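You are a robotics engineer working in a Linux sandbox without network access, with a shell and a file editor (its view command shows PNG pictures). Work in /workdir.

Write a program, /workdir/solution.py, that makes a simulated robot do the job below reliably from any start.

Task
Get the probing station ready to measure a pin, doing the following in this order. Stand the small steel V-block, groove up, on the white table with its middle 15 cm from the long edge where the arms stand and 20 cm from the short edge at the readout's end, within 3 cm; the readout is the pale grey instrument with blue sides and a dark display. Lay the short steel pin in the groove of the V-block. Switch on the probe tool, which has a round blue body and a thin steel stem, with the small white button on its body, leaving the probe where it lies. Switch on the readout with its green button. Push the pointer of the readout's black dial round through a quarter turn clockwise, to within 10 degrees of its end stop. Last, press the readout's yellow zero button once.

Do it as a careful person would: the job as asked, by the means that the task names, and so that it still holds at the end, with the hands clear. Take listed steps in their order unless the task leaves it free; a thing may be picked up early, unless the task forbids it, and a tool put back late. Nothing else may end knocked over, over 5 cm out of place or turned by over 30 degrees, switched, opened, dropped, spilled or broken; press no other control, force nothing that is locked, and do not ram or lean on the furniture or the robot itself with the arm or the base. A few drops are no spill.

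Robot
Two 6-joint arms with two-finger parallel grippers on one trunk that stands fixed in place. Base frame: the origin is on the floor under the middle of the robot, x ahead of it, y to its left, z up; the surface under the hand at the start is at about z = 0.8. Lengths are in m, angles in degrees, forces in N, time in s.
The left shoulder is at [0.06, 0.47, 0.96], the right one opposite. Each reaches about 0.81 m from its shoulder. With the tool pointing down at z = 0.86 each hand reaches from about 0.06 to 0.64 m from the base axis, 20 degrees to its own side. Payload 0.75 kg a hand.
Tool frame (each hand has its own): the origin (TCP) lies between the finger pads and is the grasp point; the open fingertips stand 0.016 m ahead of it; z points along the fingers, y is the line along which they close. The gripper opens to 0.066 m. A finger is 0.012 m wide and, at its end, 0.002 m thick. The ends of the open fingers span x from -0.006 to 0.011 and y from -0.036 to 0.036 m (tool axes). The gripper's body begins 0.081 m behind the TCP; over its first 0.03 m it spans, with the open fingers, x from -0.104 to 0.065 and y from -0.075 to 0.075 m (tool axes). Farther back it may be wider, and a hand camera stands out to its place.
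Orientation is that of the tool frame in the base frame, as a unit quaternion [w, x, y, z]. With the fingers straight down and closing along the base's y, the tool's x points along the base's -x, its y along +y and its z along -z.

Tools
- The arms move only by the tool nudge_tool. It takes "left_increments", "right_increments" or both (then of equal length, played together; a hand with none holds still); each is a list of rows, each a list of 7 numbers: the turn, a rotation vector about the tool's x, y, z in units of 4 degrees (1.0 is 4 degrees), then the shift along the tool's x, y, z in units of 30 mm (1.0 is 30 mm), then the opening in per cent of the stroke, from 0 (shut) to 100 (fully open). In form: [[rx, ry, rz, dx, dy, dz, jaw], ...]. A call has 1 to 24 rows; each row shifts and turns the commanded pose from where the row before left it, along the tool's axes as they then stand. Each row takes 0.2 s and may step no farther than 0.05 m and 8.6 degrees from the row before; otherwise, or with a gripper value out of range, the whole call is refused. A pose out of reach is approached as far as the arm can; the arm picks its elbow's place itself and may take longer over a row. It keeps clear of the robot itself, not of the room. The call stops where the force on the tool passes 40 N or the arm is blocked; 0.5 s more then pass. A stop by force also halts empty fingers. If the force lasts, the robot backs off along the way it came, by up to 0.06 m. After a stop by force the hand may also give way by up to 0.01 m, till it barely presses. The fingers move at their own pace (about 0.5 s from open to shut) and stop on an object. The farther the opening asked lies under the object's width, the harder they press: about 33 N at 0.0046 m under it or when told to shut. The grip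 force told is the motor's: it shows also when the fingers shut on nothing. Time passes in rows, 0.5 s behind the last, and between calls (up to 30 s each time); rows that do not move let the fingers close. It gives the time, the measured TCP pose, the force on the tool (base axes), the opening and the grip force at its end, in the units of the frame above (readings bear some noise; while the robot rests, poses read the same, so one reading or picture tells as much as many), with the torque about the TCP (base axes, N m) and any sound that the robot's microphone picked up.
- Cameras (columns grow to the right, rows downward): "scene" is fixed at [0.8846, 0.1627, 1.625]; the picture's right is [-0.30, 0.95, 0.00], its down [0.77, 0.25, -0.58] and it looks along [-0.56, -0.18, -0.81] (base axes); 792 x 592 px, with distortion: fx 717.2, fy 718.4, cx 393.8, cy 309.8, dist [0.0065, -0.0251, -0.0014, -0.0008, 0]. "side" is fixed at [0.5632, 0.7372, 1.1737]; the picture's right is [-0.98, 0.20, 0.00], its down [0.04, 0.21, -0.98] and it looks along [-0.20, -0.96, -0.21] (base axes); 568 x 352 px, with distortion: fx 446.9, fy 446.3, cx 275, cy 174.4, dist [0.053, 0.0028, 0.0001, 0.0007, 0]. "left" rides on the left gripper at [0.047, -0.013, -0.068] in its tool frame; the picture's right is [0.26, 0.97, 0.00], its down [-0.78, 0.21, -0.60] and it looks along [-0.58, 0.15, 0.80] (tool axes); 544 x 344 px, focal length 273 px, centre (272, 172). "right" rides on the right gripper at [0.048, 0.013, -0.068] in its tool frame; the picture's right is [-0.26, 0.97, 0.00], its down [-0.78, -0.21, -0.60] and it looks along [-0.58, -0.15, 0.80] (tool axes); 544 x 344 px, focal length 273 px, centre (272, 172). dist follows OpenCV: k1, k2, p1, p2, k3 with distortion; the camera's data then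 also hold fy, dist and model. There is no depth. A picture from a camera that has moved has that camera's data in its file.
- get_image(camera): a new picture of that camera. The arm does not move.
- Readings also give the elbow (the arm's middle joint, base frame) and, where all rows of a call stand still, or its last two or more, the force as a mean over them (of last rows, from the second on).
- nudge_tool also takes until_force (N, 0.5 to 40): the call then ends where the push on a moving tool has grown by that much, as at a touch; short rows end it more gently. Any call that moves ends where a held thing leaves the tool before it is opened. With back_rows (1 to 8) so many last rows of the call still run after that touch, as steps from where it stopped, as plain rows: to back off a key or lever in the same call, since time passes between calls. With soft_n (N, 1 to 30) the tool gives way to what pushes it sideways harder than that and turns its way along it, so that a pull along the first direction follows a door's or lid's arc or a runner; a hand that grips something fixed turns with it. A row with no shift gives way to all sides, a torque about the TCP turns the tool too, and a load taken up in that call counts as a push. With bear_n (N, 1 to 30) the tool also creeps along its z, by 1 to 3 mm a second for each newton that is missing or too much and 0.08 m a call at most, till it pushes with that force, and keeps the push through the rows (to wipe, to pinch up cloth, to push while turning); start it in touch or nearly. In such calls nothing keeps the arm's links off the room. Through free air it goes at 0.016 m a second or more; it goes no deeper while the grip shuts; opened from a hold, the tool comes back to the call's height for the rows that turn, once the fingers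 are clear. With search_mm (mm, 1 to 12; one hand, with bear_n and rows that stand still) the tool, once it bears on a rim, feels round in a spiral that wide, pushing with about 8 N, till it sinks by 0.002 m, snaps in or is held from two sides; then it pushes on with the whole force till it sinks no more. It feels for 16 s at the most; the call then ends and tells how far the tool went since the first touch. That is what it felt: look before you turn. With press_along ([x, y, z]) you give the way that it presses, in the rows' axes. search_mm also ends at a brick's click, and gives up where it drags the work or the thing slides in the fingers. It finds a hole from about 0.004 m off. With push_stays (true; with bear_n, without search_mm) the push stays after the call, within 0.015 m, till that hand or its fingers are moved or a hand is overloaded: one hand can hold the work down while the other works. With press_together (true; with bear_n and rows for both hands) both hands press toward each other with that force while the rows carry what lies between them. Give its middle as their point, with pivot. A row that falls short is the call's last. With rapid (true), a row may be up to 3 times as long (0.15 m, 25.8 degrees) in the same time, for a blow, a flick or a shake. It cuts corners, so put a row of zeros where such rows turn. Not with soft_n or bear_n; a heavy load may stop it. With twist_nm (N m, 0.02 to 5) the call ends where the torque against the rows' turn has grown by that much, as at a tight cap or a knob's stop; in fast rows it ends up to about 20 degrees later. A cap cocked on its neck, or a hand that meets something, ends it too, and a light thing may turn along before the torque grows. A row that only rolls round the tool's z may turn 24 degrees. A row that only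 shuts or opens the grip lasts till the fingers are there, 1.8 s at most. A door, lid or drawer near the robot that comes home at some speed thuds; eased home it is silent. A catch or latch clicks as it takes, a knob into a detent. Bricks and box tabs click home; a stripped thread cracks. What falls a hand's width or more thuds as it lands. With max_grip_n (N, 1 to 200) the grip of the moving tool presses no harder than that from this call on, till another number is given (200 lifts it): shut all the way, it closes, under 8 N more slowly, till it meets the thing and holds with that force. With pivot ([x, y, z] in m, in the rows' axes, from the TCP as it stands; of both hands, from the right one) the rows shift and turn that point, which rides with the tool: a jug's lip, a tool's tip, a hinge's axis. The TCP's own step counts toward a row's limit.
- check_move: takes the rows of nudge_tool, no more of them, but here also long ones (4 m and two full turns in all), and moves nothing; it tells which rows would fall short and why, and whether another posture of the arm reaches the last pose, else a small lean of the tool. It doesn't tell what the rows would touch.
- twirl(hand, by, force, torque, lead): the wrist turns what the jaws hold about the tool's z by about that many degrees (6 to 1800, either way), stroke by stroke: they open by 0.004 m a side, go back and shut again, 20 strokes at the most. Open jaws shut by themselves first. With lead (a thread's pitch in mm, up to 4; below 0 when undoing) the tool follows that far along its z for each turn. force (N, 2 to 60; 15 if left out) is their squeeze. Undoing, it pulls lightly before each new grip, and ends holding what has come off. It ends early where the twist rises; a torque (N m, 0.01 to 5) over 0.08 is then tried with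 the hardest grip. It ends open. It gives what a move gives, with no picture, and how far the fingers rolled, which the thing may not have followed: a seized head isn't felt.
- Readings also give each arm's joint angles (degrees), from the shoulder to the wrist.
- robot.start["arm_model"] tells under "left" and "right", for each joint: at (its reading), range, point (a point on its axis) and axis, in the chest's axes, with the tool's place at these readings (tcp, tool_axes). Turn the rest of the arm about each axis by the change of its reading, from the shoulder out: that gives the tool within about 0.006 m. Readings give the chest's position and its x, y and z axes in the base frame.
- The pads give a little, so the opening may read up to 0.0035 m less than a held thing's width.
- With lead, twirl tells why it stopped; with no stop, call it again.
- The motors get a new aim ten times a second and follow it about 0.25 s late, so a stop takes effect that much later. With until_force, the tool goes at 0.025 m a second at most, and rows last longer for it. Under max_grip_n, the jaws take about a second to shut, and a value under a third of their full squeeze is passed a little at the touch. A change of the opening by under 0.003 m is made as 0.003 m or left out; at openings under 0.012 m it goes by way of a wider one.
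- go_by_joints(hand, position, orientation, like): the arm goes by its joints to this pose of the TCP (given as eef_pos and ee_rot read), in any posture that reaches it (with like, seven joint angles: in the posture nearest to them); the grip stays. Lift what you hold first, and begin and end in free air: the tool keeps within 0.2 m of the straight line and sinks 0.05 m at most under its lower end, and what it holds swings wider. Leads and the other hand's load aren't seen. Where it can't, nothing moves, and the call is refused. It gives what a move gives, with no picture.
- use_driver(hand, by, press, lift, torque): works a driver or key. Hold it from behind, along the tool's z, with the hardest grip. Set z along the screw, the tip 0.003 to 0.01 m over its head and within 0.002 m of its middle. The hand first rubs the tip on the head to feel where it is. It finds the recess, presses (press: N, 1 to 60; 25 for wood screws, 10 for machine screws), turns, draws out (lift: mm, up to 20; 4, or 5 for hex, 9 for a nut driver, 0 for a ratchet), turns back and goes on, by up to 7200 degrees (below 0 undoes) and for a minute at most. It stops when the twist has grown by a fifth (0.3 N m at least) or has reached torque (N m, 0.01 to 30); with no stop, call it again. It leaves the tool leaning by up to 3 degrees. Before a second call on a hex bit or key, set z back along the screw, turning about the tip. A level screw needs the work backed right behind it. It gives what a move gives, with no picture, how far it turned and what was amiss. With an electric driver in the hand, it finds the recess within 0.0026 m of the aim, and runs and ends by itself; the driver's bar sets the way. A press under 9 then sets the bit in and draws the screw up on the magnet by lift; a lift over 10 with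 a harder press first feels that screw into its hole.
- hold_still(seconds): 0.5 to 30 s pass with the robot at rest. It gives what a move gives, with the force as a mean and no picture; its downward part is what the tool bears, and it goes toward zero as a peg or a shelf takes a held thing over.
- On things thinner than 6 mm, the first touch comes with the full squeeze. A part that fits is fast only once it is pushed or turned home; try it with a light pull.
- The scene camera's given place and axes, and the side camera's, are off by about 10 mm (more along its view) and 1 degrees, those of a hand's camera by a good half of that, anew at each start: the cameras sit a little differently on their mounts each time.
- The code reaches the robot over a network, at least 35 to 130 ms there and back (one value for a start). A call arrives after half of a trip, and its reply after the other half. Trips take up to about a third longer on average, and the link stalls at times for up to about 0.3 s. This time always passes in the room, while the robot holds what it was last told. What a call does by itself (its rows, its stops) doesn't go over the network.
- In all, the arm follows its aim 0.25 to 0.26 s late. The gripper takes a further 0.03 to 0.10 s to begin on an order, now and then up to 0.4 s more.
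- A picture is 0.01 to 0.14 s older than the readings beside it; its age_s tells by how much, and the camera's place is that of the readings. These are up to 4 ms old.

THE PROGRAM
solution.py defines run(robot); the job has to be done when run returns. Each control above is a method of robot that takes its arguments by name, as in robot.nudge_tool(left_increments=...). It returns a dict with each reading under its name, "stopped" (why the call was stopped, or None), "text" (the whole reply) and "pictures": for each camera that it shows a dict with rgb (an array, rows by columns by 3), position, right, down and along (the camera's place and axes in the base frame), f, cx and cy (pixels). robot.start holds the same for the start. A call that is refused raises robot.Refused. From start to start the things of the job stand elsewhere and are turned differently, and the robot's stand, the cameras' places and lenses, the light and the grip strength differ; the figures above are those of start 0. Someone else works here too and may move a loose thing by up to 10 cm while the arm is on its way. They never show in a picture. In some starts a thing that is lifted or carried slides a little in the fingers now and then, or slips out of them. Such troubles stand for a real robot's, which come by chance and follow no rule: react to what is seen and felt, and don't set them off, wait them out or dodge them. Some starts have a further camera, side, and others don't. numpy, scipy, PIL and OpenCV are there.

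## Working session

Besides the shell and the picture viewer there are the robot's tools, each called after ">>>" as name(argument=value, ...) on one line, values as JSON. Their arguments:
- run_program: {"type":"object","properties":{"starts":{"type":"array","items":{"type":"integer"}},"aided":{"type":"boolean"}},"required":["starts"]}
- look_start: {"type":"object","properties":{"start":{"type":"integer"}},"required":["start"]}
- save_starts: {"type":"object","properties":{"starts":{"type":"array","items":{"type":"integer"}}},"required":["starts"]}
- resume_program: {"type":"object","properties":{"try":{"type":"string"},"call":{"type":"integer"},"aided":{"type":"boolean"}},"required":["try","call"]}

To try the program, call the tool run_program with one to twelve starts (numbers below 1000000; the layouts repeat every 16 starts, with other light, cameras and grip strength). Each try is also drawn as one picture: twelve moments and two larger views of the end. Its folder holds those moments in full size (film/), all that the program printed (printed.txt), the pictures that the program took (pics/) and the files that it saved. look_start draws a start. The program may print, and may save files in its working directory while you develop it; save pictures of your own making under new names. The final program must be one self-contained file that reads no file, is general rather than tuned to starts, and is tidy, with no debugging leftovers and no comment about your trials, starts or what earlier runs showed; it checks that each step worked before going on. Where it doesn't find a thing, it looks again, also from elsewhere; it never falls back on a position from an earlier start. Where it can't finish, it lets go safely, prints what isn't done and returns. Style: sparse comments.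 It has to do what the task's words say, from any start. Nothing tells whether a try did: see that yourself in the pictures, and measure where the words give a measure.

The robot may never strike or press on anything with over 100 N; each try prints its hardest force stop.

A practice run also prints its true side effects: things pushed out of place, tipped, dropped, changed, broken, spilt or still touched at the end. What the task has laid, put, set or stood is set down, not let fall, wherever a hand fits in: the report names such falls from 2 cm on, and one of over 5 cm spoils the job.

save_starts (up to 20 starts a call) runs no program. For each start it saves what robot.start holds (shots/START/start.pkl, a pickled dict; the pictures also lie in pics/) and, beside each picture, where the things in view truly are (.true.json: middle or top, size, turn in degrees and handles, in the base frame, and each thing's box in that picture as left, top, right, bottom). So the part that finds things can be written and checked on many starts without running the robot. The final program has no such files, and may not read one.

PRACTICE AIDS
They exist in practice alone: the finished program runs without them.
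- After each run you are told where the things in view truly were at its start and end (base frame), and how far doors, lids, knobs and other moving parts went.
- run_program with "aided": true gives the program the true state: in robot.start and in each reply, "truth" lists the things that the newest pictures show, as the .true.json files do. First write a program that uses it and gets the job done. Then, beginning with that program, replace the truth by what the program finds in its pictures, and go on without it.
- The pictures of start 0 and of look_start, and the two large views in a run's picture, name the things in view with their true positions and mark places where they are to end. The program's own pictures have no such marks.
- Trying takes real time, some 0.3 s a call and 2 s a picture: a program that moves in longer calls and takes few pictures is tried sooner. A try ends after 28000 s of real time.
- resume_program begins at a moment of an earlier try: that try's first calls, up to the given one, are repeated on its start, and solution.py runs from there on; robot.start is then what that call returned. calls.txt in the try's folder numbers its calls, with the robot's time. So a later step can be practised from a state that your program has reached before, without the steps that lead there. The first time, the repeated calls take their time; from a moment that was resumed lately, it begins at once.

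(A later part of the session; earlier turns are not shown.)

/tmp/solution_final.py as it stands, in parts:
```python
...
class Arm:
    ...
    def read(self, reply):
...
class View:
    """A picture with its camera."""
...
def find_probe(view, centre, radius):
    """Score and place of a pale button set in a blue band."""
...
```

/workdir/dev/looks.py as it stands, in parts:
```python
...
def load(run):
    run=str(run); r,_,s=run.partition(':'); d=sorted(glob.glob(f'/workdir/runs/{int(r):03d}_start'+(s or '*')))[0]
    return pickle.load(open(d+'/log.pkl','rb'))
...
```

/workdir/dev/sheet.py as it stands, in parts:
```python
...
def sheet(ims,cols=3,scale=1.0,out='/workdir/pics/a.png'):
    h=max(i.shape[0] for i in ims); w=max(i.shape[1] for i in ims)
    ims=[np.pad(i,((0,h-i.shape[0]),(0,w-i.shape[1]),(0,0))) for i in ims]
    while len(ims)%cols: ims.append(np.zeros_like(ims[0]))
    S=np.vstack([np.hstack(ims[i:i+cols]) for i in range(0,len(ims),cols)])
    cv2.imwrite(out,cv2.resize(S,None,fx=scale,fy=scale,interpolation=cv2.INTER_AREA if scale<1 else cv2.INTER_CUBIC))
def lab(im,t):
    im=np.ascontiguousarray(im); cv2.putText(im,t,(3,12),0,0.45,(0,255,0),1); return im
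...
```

>>> resume_program(try="028_start1018", call=162, aided=true)

```text
start 1018: the program ran to its end; ended at 283 s after 6 calls; force stops 0; side effects: none; picture: runs/034_start1018/film.png
truly, at the start (base frame, m): vee block middle [0.429, -0.053, 0.816], turned -85.0 degrees; table readout end top [0.43, -0.03, 0.8], turned -90.0 degrees; steel dowel pin middle [0.37, 0.0, 0.804], turned -90.0 degrees; probe power button middle [0.576, 0.24, 0.865], slid to -0.0 (shut 0.0, open 0.002); readout power button middle [0.697, 0.241, 0.918], slid to -0.0 (shut 0.0, open 0.002); readout mode dial middle [0.702, 0.128, 0.924], turned to 0.0 degrees (shut 0.0, open 90.0); readout zero button middle [0.697, 0.193, 0.918], slid to -0.0 (shut 0.0, open 0.002); probe roller middle [0.415, 0.24, 0.832], turned to -0.0 degrees (shut 0.0, open 360.0); marker pen middle [0.4, -0.45, 0.809], turned -90.0 degrees; masking tape middle [0.4, -0.3, 0.812], turned -90.0 degrees; probe tool middle [0.502, 0.24, 0.832], turned -90.0 degrees
truly, at the end (base frame, m): vee block middle [0.428, 0.124, 0.816], turned -4.0 degrees; table readout end top [0.43, -0.03, 0.8], turned -90.0 degrees; steel dowel pin middle [0.428, 0.126, 0.823], turned -28.0 degrees; probe power button middle [0.576, 0.239, 0.865], slid to -0.0 (shut 0.0, open 0.002); readout power button middle [0.697, 0.241, 0.918], slid to -0.0 (shut 0.0, open 0.002); readout mode dial middle [0.702, 0.128, 0.924], turned to 90.0 degrees (shut 0.0, open 90.0); readout zero button middle [0.697, 0.193, 0.918], slid to -0.0 (shut 0.0, open 0.002); probe roller middle [0.415, 0.239, 0.832], turned to 0.0 degrees (shut 0.0, open 360.0); probe tool middle [0.502, 0.239, 0.832], turned -90.0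 degrees; eraser middle [0.35, -0.12, 0.806], turned -90.0 degrees; probe readout middle [0.73, 0.17, 0.857], turned -90.0 degrees; marker pen middle [0.4, -0.45, 0.809], turned -90.0 degrees; reference ball middle [0.58, -0.25, 0.844], turned -90.0 degrees; masking tape middle [0.4, -0.3, 0.812], turned -90.0 degrees
truly, parts that move: probe power button slides from 0 (shut) to 2 (open) mm: -0 at the start, -0 to 1.9 on the way, -0 at the end; readout power button slides from 0 (shut) to 2 (open) mm: -0 at the start, -0 to 1.2 on the way, -0 at the end; readout mode dial turns from 0 (shut) to 90 (open) degrees: 0 at the start, 0 to 90 on the way, 90 at the end; readout zero button slides from 0 (shut) to 2 (open) mm: -0 at the start, -0 to 1.3 on the way, -0 at the end; probe roller turns from 0 (shut) to 360 (open) degrees: -0 at the start, -0 to -0 on the way, 0 at the end; bench supply switch turns from 0 (shut) to 90 (open) degrees: 90 at the start, 90 to 90 on the way, 90 at the end
```

>>> resume_program(try="028_start1017", call=135, aided=true)

```text
start 1017: the program ran to its end; ended at 235 s after 6 calls; force stops 0; side effects: none; picture: runs/035_start1017/film.png
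truly, at the start (base frame, m): vee block middle [0.498, -0.091, 0.816], turned 155.0 degrees; table readout end top [0.38, -0.08, 0.8], turned -90.0 degrees; steel dowel pin middle [0.32, -0.05, 0.804], turned -90.0 degrees; probe power button middle [0.526, 0.19, 0.865], slid to -0.0 (shut 0.0, open 0.002); readout power button middle [0.647, 0.191, 0.918], slid to -0.0 (shut 0.0, open 0.002); readout mode dial middle [0.652, 0.078, 0.924], turned to 0.0 degrees (shut 0.0, open 90.0); readout zero button middle [0.647, 0.143, 0.918], slid to -0.0 (shut 0.0, open 0.002); probe roller middle [0.365, 0.19, 0.832], turned to -0.0 degrees (shut 0.0, open 360.0); eraser middle [0.3, -0.17, 0.806], turned -90.0 degrees; probe tool middle [0.452, 0.19, 0.832], turned -90.0 degrees; masking tape middle [0.35, -0.35, 0.812], turned -90.0 degrees
truly, at the end (base frame, m): vee block middle [0.381, 0.085, 0.816], turned 162.0 degrees; table readout end top [0.38, -0.08, 0.8], turned -90.0 degrees; steel dowel pin middle [0.381, 0.085, 0.823], turned -18.0 degrees; probe power button middle [0.526, 0.189, 0.865], slid to -0.0 (shut 0.0, open 0.002); readout power button middle [0.647, 0.191, 0.918], slid to -0.0 (shut 0.0, open 0.002); readout mode dial middle [0.652, 0.078, 0.924], turned to 90.0 degrees (shut 0.0, open 90.0); readout zero button middle [0.647, 0.143, 0.918], slid to -0.0 (shut 0.0, open 0.002); probe roller middle [0.365, 0.19, 0.832], turned to 0.0 degrees (shut 0.0, open 360.0); probe tool middle [0.451, 0.19, 0.832], turned -90.0 degrees; eraser middle [0.3, -0.17, 0.806], turned -90.0 degrees; probe readout middle [0.68, 0.12, 0.857], turned -90.0 degrees; marker pen middle [0.35, -0.5, 0.809], turned -90.0 degrees; masking tape middle [0.35, -0.35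, 0.812], turned -90.0 degrees; reference ball middle [0.53, -0.3, 0.844], turned -90.0 degrees
truly, parts that move: probe power button slides from 0 (shut) to 2 (open) mm: -0 at the start, -0 to 1.1 on the way, -0 at the end; readout power button slides from 0 (shut) to 2 (open) mm: -0 at the start, -0 to 1.3 on the way, -0 at the end; readout mode dial turns from 0 (shut) to 90 (open) degrees: 0 at the start, 0 to 90 on the way, 90 at the end; readout zero button slides from 0 (shut) to 2 (open) mm: -0 at the start, -0 to 1.1 on the way, -0 at the end; probe roller turns from 0 (shut) to 360 (open) degrees: -0 at the start, -0 to -0 on the way, 0 at the end; bench supply switch turns from 0 (shut) to 90 (open) degrees: 90 at the start, 90 to 90 on the way, 90 at the end
```

>>> resume_program(try="028_start1016", call=129, aided=true)

```text
start 1016: the program ran to its end; ended at 216 s after 6 calls; force stops 0; side effects: none; picture: runs/036_start1016/film.png
truly, at the start (base frame, m): vee block middle [0.454, 0.001, 0.816], turned -144.0 degrees; table readout end top [0.38, -0.08, 0.8], turned -90.0 degrees; steel dowel pin middle [0.32, -0.05, 0.804], turned -90.0 degrees; probe power button middle [0.527, 0.19, 0.865], slid to -0.0 (shut 0.0, open 0.002); readout power button middle [0.647, 0.191, 0.918], slid to -0.0 (shut 0.0, open 0.002); readout mode dial middle [0.652, 0.078, 0.924], turned to 0.0 degrees (shut 0.0, open 90.0); readout zero button middle [0.647, 0.143, 0.918], slid to -0.0 (shut 0.0, open 0.002); probe roller middle [0.365, 0.19, 0.832], turned to -0.0 degrees (shut 0.0, open 360.0); eraser middle [0.3, -0.17, 0.806], turned -90.0 degrees; probe tool middle [0.452, 0.19, 0.832], turned -90.0 degrees; masking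 tape middle [0.35, -0.35, 0.812], turned -90.0 degrees
truly, at the end (base frame, m): vee block middle [0.388, 0.082, 0.816], turned -136.0 degrees; table readout end top [0.38, -0.08, 0.8], turned -90.0 degrees; steel dowel pin middle [0.39, 0.081, 0.823], turned 44.0 degrees; probe power button middle [0.527, 0.192, 0.865], slid to -0.0 (shut 0.0, open 0.002); readout power button middle [0.647, 0.191, 0.918], slid to -0.0 (shut 0.0, open 0.002); readout mode dial middle [0.652, 0.078, 0.924], turned to 90.0 degrees (shut 0.0, open 90.0); readout zero button middle [0.647, 0.143, 0.918], slid to -0.0 (shut 0.0, open 0.002); probe tool middle [0.452, 0.191, 0.832], turned -90.0 degrees; eraser middle [0.3, -0.17, 0.806], turned -90.0 degrees; probe readout middle [0.68, 0.12, 0.857], turned -90.0 degrees; marker pen middle [0.35, -0.5, 0.809], turned -90.0 degrees; masking tape middle [0.35, -0.35, 0.812], turned -90.0 degrees; reference ball middle [0.53, -0.3, 0.844], turned -90.0 degrees
truly, parts that move: probe power button slides from 0 (shut) to 2 (open) mm: -0 at the start, -0 to 2 on the way, -0 at the end; readout power button slides from 0 (shut) to 2 (open) mm: -0 at the start, -0 to 0.9 on the way, -0 at the end; readout mode dial turns from 0 (shut) to 90 (open) degrees: 0 at the start, 0 to 90 on the way, 90 at the end; readout zero button slides from 0 (shut) to 2 (open) mm: -0 at the start, -0 to 2 on the way, -0 at the end; probe roller turns from 0 (shut) to 360 (open) degrees: -0 at the start, -0 to -0 on the way, -0 at the end; bench supply switch turns from 0 (shut) to 90 (open) degrees: 90 at the start, 90 to 90 on the way, 90 at the end
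```

>>> resume_program(try="027_start1015", call=141, aided=true)

```text
start 1015: the program ran to its end; ended at 247 s after 5 calls; force stops 0; side effects: none; picture: runs/037_start1015/film.png
truly, at the start (base frame, m): vee block middle [0.647, -0.059, 0.816], turned -36.0 degrees; table readout end top [0.608, -0.071, 0.8], turned -45.0 degrees; steel dowel pin middle [0.544, -0.092, 0.804], turned -45.0 degrees; probe power button middle [0.521, 0.224, 0.865], slid to -0.0 (shut 0.0, open 0.002); readout power button middle [0.605, 0.31, 0.918], slid to -0.0 (shut 0.0, open 0.002); readout mode dial middle [0.689, 0.233, 0.924], turned to 0.0 degrees (shut 0.0, open 90.0); readout zero button middle [0.639, 0.276, 0.918], slid to -0.0 (shut 0.0, open 0.002); probe roller middle [0.407, 0.11, 0.832], turned to -0.0 degrees (shut 0.0, open 360.0); probe tool middle [0.468, 0.171, 0.832], turned -45.0 degrees
truly, at the end (base frame, m): vee block middle [0.5, 0.048, 0.816], turned -39.0 degrees; table readout end top [0.608, -0.071, 0.8], turned -45.0 degrees; steel dowel pin middle [0.498, 0.045, 0.823], turned -39.0 degrees; probe power button middle [0.52, 0.224, 0.865], slid to -0.0 (shut 0.0, open 0.002); readout power button middle [0.605, 0.31, 0.918], slid to -0.0 (shut 0.0, open 0.002); readout mode dial middle [0.689, 0.233, 0.924], turned to 90.0 degrees (shut 0.0, open 90.0); readout zero button middle [0.639, 0.276, 0.918], slid to -0.0 (shut 0.0, open 0.002); probe tool middle [0.467, 0.171, 0.832], turned -45.0 degrees; probe roller middle [0.406, 0.11, 0.832], turned to 0.0 degrees (shut 0.0, open 360.0); probe readout middle [0.679, 0.283, 0.857], turned -45.0 degrees; probe readout cord middle [0.745, 0.462, 0.814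]; eraser middle [0.615, -0.191, 0.806], turned -45.0 degrees; probe readout plug middle [0.805, 0.508, 0.878], turned -45.0 degrees
truly, parts that move: probe power button slides from 0 (shut) to 2 (open) mm: -0 at the start, -0 to 1.8 on the way, -0 at the end; readout power button slides from 0 (shut) to 2 (open) mm: -0 at the start, -0 to 1.1 on the way, -0 at the end; readout mode dial turns from 0 (shut) to 90 (open) degrees: 0 at the start, 0 to 90 on the way, 90 at the end; readout zero button slides from 0 (shut) to 2 (open) mm: -0 at the start, -0 to 2 on the way, -0 at the end; probe roller turns from 0 (shut) to 360 (open) degrees: -0 at the start, -0 to -0 on the way, 0 at the end
refused it found no way there; nothing moved
```

>>> resume_program(try="027_start1014", call=134, aided=true)

```text
start 1014: the program ran to its end; ended at 226 s after 6 calls; force stops 0; side effects: none; picture: runs/038_start1014/film.png
truly, at the start (base frame, m): vee block middle [0.486, -0.088, 0.816], turned 137.0 degrees; table readout end top [0.38, -0.08, 0.8], turned -90.0 degrees; steel dowel pin middle [0.32, -0.05, 0.804], turned -90.0 degrees; probe power button middle [0.527, 0.19, 0.865], slid to -0.0 (shut 0.0, open 0.002); readout power button middle [0.647, 0.191, 0.918], slid to -0.0 (shut 0.0, open 0.002); readout mode dial middle [0.652, 0.078, 0.924], turned to 0.0 degrees (shut 0.0, open 90.0); readout zero button middle [0.647, 0.143, 0.918], slid to -0.0 (shut 0.0, open 0.002); probe roller middle [0.365, 0.19, 0.832], turned to -0.0 degrees (shut 0.0, open 360.0); eraser middle [0.3, -0.17, 0.806], turned -90.0 degrees; probe tool middle [0.452, 0.19, 0.832], turned -90.0 degrees; masking tape middle [0.35, -0.35, 0.812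], turned -90.0 degrees
truly, at the end (base frame, m): vee block middle [0.384, 0.078, 0.816], turned 162.0 degrees; table readout end top [0.38, -0.08, 0.8], turned -90.0 degrees; steel dowel pin middle [0.384, 0.08, 0.823], turned -18.0 degrees; probe power button middle [0.527, 0.189, 0.865], slid to -0.0 (shut 0.0, open 0.002); readout power button middle [0.647, 0.191, 0.918], slid to -0.0 (shut 0.0, open 0.002); readout mode dial middle [0.652, 0.078, 0.924], turned to 90.0 degrees (shut 0.0, open 90.0); readout zero button middle [0.647, 0.143, 0.918], slid to -0.0 (shut 0.0, open 0.002); probe roller middle [0.365, 0.189, 0.832], turned to 0.0 degrees (shut 0.0, open 360.0); probe tool middle [0.452, 0.189, 0.832], turned -90.0 degrees; eraser middle [0.3, -0.17, 0.806], turned -90.0 degrees; probe readout middle [0.68, 0.12, 0.857], turned -90.0 degrees; marker pen middle [0.35, -0.5, 0.809], turned -90.0 degrees; masking tape middle [0.35, -0.35, 0.812], turned -90.0 degrees; reference ball middle [0.53, -0.3, 0.844], turned -90.0 degrees
truly, parts that move: probe power button slides from 0 (shut) to 2 (open) mm: -0 at the start, -0 to 2 on the way, -0 at the end; readout power button slides from 0 (shut) to 2 (open) mm: -0 at the start, -0 to 1.8 on the way, -0 at the end; readout mode dial turns from 0 (shut) to 90 (open) degrees: 0 at the start, 0 to 90 on the way, 90 at the end; readout zero button slides from 0 (shut) to 2 (open) mm: -0 at the start, -0 to 1.1 on the way, -0 at the end; probe roller turns from 0 (shut) to 360 (open) degrees: -0 at the start, -0 to -0 on the way, 0 at the end
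```

```bash
cd /workdir && cp /tmp/solution_final.py solution.py && md5sum solution.py runs/028_start1023/solution.py && python3 - <<'E'
import cv2,glob,numpy as np,re
rows=[]
for d in sorted(glob.glob('runs/0[23][0-9]_start10*')):
    if int(d.split('/')[1][:3])<29: continue
    P=sorted(glob.glob(d+'/pics/*left.png'))[-2:]
    ims=[cv2.resize(cv2.imread(p),(435,275)) for p in P]
    while len(ims)<2: ims.append(np.zeros((275,435,3),np.uint8))
    im=np.hstack(ims); cv2.putText(im,d[-4:],(5,265),0,0.8,(0,255,0),2); rows.append(im); print(d,len(P))
if len(rows)%2: rows.append(np.zeros_like(rows[0]))
cv2.imwrite('pics/a.png',np.vstack([np.hstack(rows[i:i+2]) for i in range(0,len(rows),2)]))
E
```

```text
bafd6f468fa247787943bb2a4577e763  solution.py
bafd6f468fa247787943bb2a4577e763  runs/028_start1023/solution.py
runs/029_start1020 2
runs/030_start1023 2
runs/031_start1022 2
runs/032_start1021 2
runs/033_start1019 2
runs/034_start1018 2
runs/035_start1017 2
runs/036_start1016 2
runs/037_start1015 1
runs/038_start1014 2
```

View /workdir/pics/a.png

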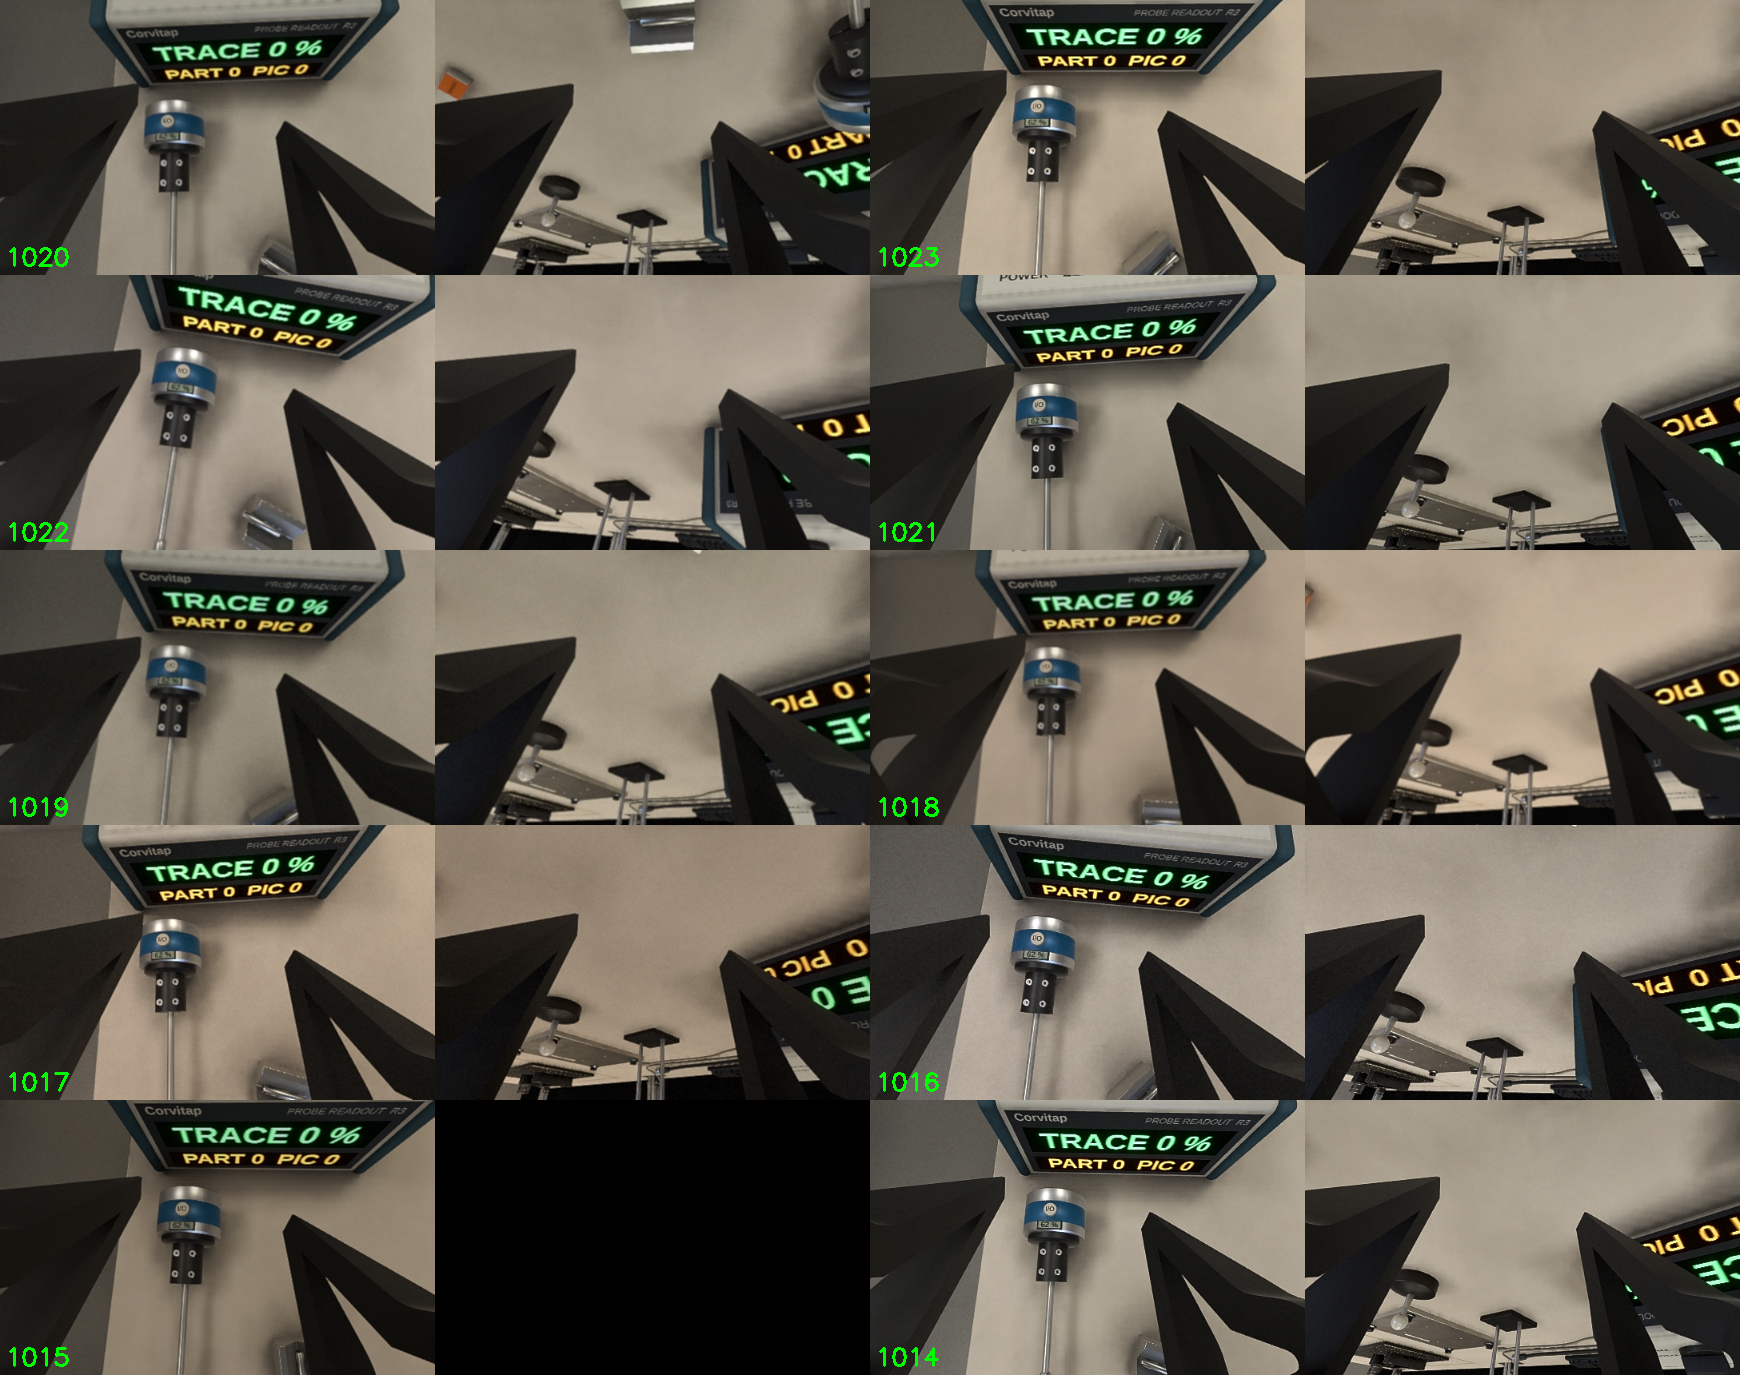

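```bash
cd /workdir && cat > dev/verify2.py <<'E'
exec(open('/workdir/dev/lib.py').read())
import glob
ims=[]
for d in sorted(glob.glob('/workdir/runs/02[78]_start*')):
    P=[p for p in sorted(glob.glob(d+'/pics/*.png')) if 'scene' not in p and 'side' not in p and not os.path.basename(p).startswith('000')]
    V=[]
    for p in P:
        j=json.load(open(p[:-3]+'json')); j['rgb']=cv2.imread(p)[:,:,::-1]; V.append((p,View(j)))
    k=None
    for i,(p,v) in enumerate(V):
        c=v.p+0.12*v.R@[0,-0.33,0.94]
        if abs(c[2]-0.87)<0.025 and v.R[2,1]>-0.95 and find_probe(v,c,0.03)[0]>0.5: k=i; break
    cand=[(p,v) for p,v in V[:k] if abs((v.p+0.145*v.R@[0,-0.33,0.94])[2]-0.816)<0.02]
    p,v=cand[-1]
    im=cv2.imread(p)[0:190,150:400]
    ims.append(lab(cv2.resize(im,(400,304),interpolation=cv2.INTER_CUBIC),d[-4:]+' '+os.path.basename(p)[:3]))
    print(d[-4:],len(P),'hand pics; before probe',k,' '.join(os.path.basename(p)[:5] for p,v in V[:k]))
sheet(ims,4,1)
E
python3 dev/verify2.py
```

```text
1008 23 hand pics; before probe 14 005_l 013_r 016_r 041_l 049_r 058_l 061_l 080_l 083_l 089_l 091_l 107_l 117_l 124_l
1009 19 hand pics; before probe 10 005_l 013_r 016_r 039_l 047_r 053_r 056_r 072_r 084_r 092_l
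1010 20 hand pics; before probe 11 005_l 014_l 018_l 021_l 044_l 050_l 057_l 059_l 077_l 091_r 100_l
1011 22 hand pics; before probe 13 005_l 013_r 016_r 043_l 049_l 052_l 073_l 075_l 081_l 084_l 100_l 110_l 117_l
1012 19 hand pics; before probe 10 005_l 013_r 016_r 041_l 047_l 054_l 056_l 071_l 081_l 089_l
1013 23 hand pics; before probe 14 005_l 014_l 018_l 023_r 028_l 031_l 034_l 055_l 063_r 069_r 071_r 087_r 102_l 110_l
1014 19 hand pics; before probe 10 005_l 013_r 016_r 042_l 048_l 055_l 058_l 075_l 084_l 092_l
1015 19 hand pics; before probe 10 005_l 013_r 016_r 044_l 052_r 059_r 061_r 077_r 088_r 096_l
1016 19 hand pics; before probe 10 005_l 012_l 015_l 035_l 038_l 045_l 047_l 064_l 073_l 081_l
1017 19 hand pics; before probe 10 005_l 013_r 016_r 043_l 049_l 056_l 058_l 075_l 083_l 091_l
1018 24 hand pics; before probe 13 005_l 007_l 013_l 016_l 043_l 049_l 056_l 058_l 076_l 086_l 094_l 100_l 106_l
1019 19 hand pics; before probe 10 005_l 012_l 014_l 034_l 037_l 044_l 046_l 063_l 073_l 081_l
1020 19 hand pics; before probe 10 005_l 013_r 016_r 042_l 049_l 055_l 058_l 074_l 084_l 092_l
1021 19 hand pics; before probe 10 005_l 013_r 016_r 040_l 043_l 049_l 052_l 068_l 078_l 086_l
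1022 23 hand pics; before probe 12 005_l 013_r 016_r 042_l 049_l 055_l 058_l 074_l 082_l 090_l 096_l 102_l
1023 19 hand pics; before probe 10 005_l 012_l 014_l 034_l 037_l 043_l 046_l 062_l 071_l 079_l
```

View /workdir/pics/a.png

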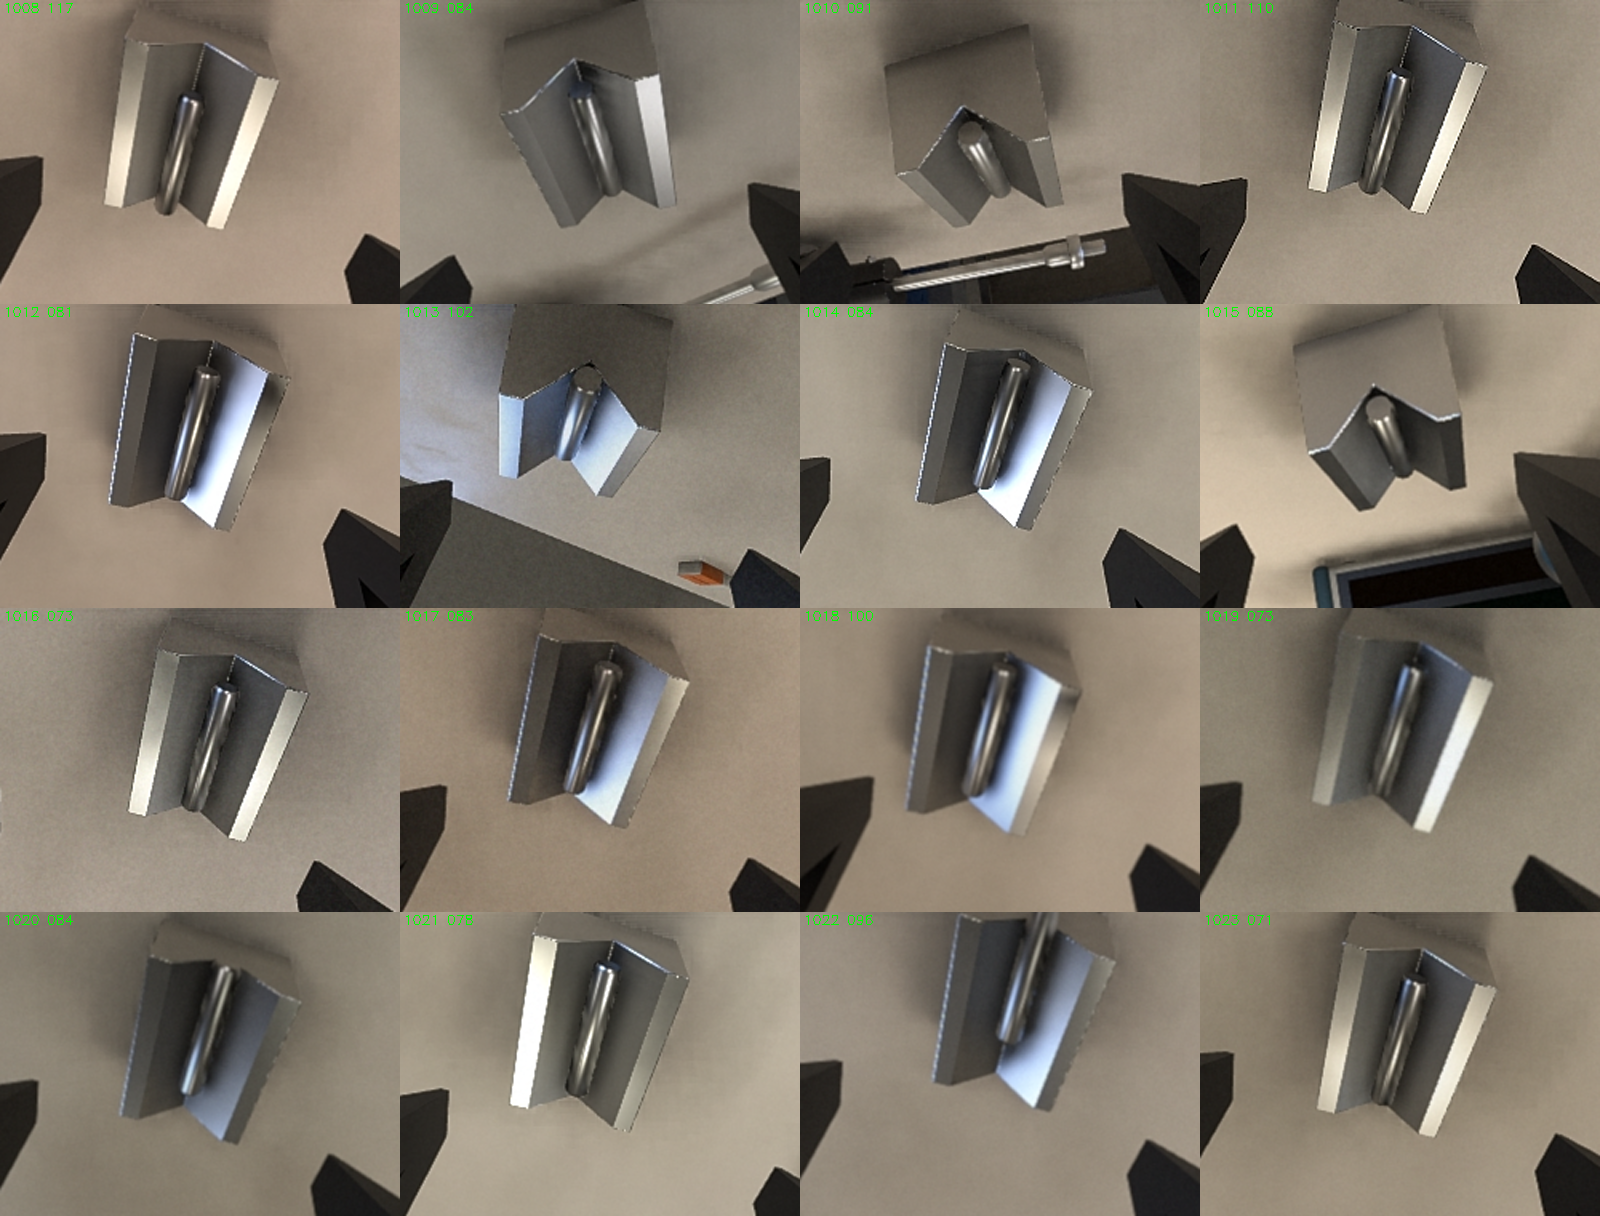

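```bash
cd /workdir && python3 - <<'E'
import cv2,glob,numpy as np,os
rows=[]
for s,ks in (('027_start1011',['013_r','016_r','043_l','049_l','052_l','073_l','075_l']),('027_start1013',['014_l','018_l','023_r','028_l','031_l','034_l','055_l']),('027_start1008',['016_r','041_l','049_r','058_l','061_l','080_l','083_l'])):
    r=[]
    for k in ks:
        p=glob.glob(f'runs/{s}/pics/{k}*.png')[0]
        im=cv2.resize(cv2.imread(p),(272,172)); cv2.putText(im,s[-4:]+' '+k,(3,165),0,0.5,(0,255,0),1); r.append(im)
    rows.append(np.hstack(r))
    F=sorted(glob.glob(f'runs/{s}/film/*.png'))[:7]
    r=[]
    for p in F:
        im=cv2.resize(cv2.imread(p),(272,203)); cv2.putText(im,os.path.basename(p)[:-4],(3,15),0,0.5,(0,255,0),1); r.append(im)
    rows.append(np.hstack(r))
cv2.imwrite('pics/a.png',np.vstack(rows))
E
```

```text
(no output)
```

View /workdir/pics/a.png

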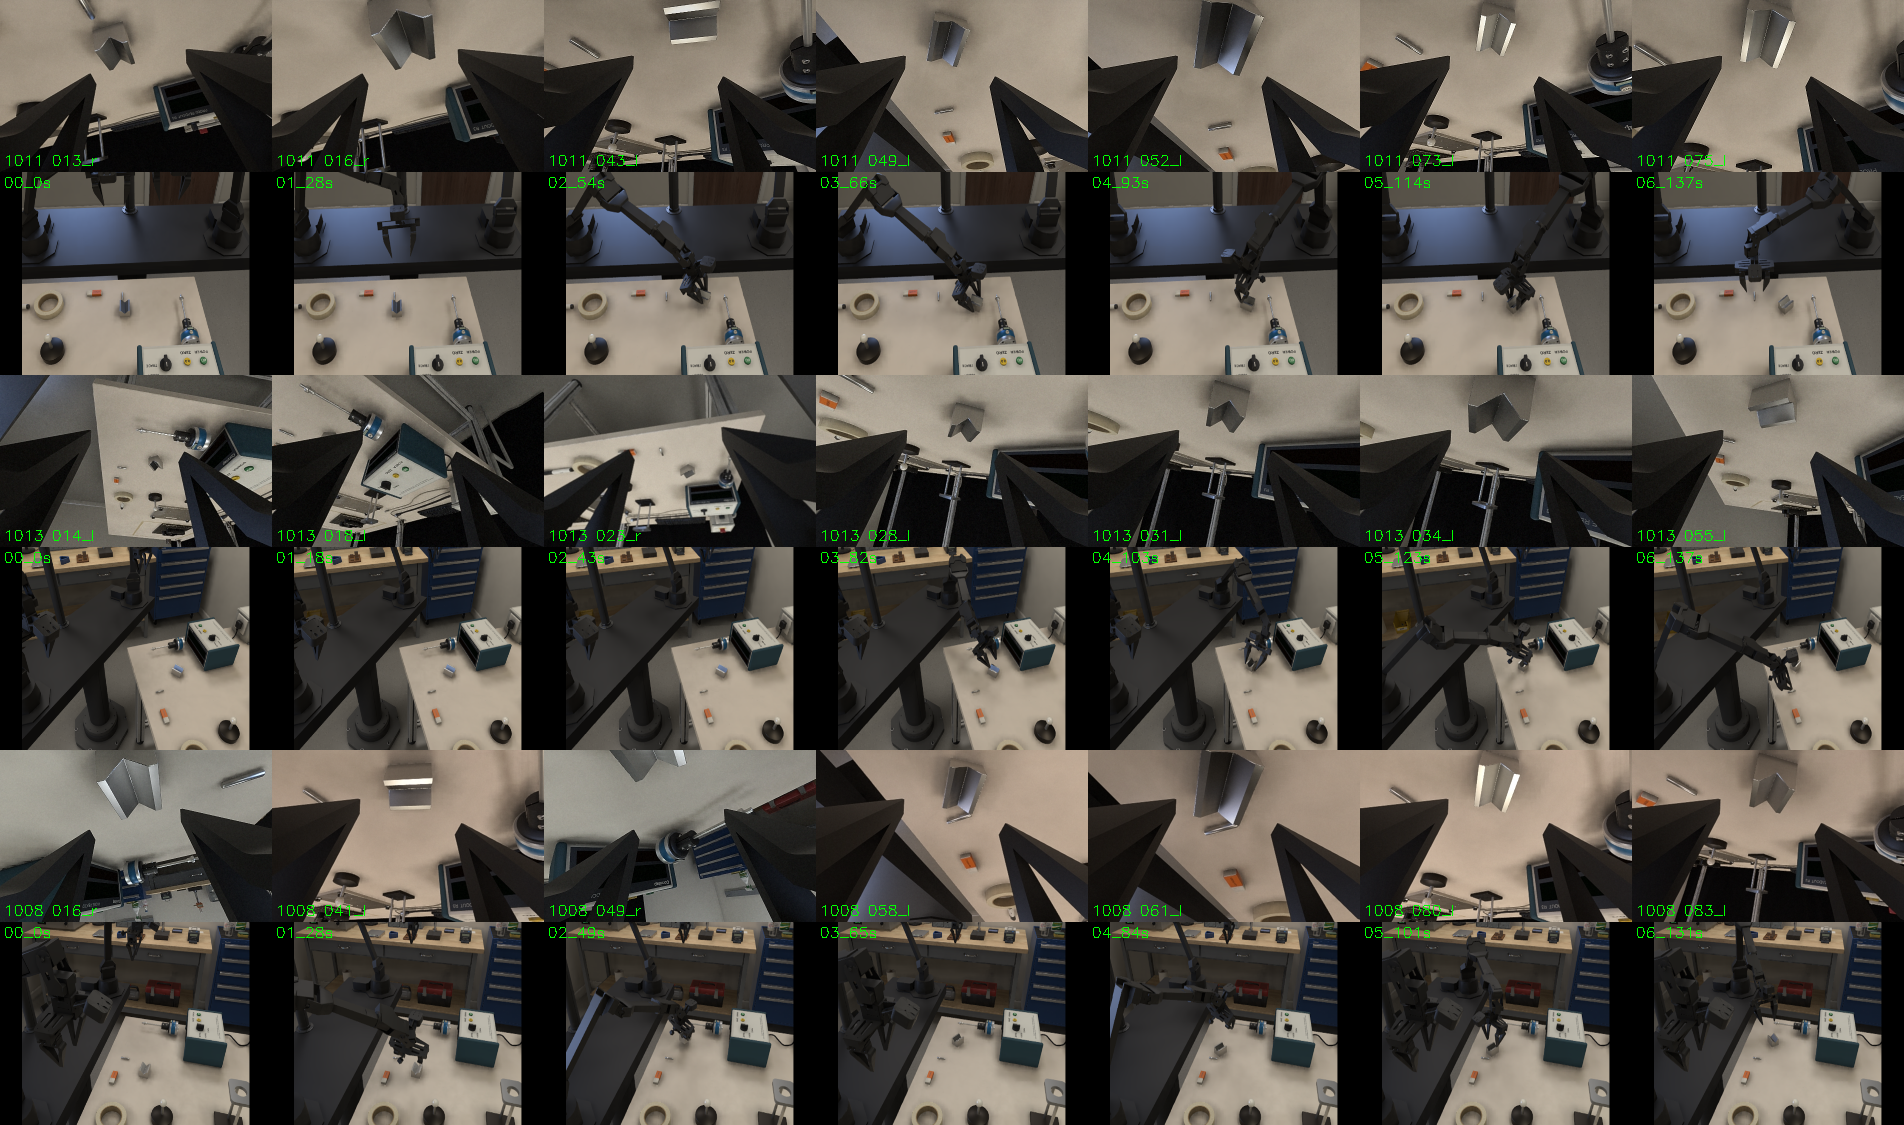

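```bash
cd /workdir && cmp solution.py runs/028_start1023/solution.py && cmp solution.py runs/027_start1008/solution.py && python3 -m py_compile solution.py && echo "final file intact"; grep -nE "open\(|pickle|imwrite|truth|print\(" solution.py
```

```text
final file intact
1361:        print(f"Stopped: {reason}. Not done: {', '.join(name for name, _ in steps)}.")
1365:        print(f"An arm is not back in its resting place: {reason}.")
```

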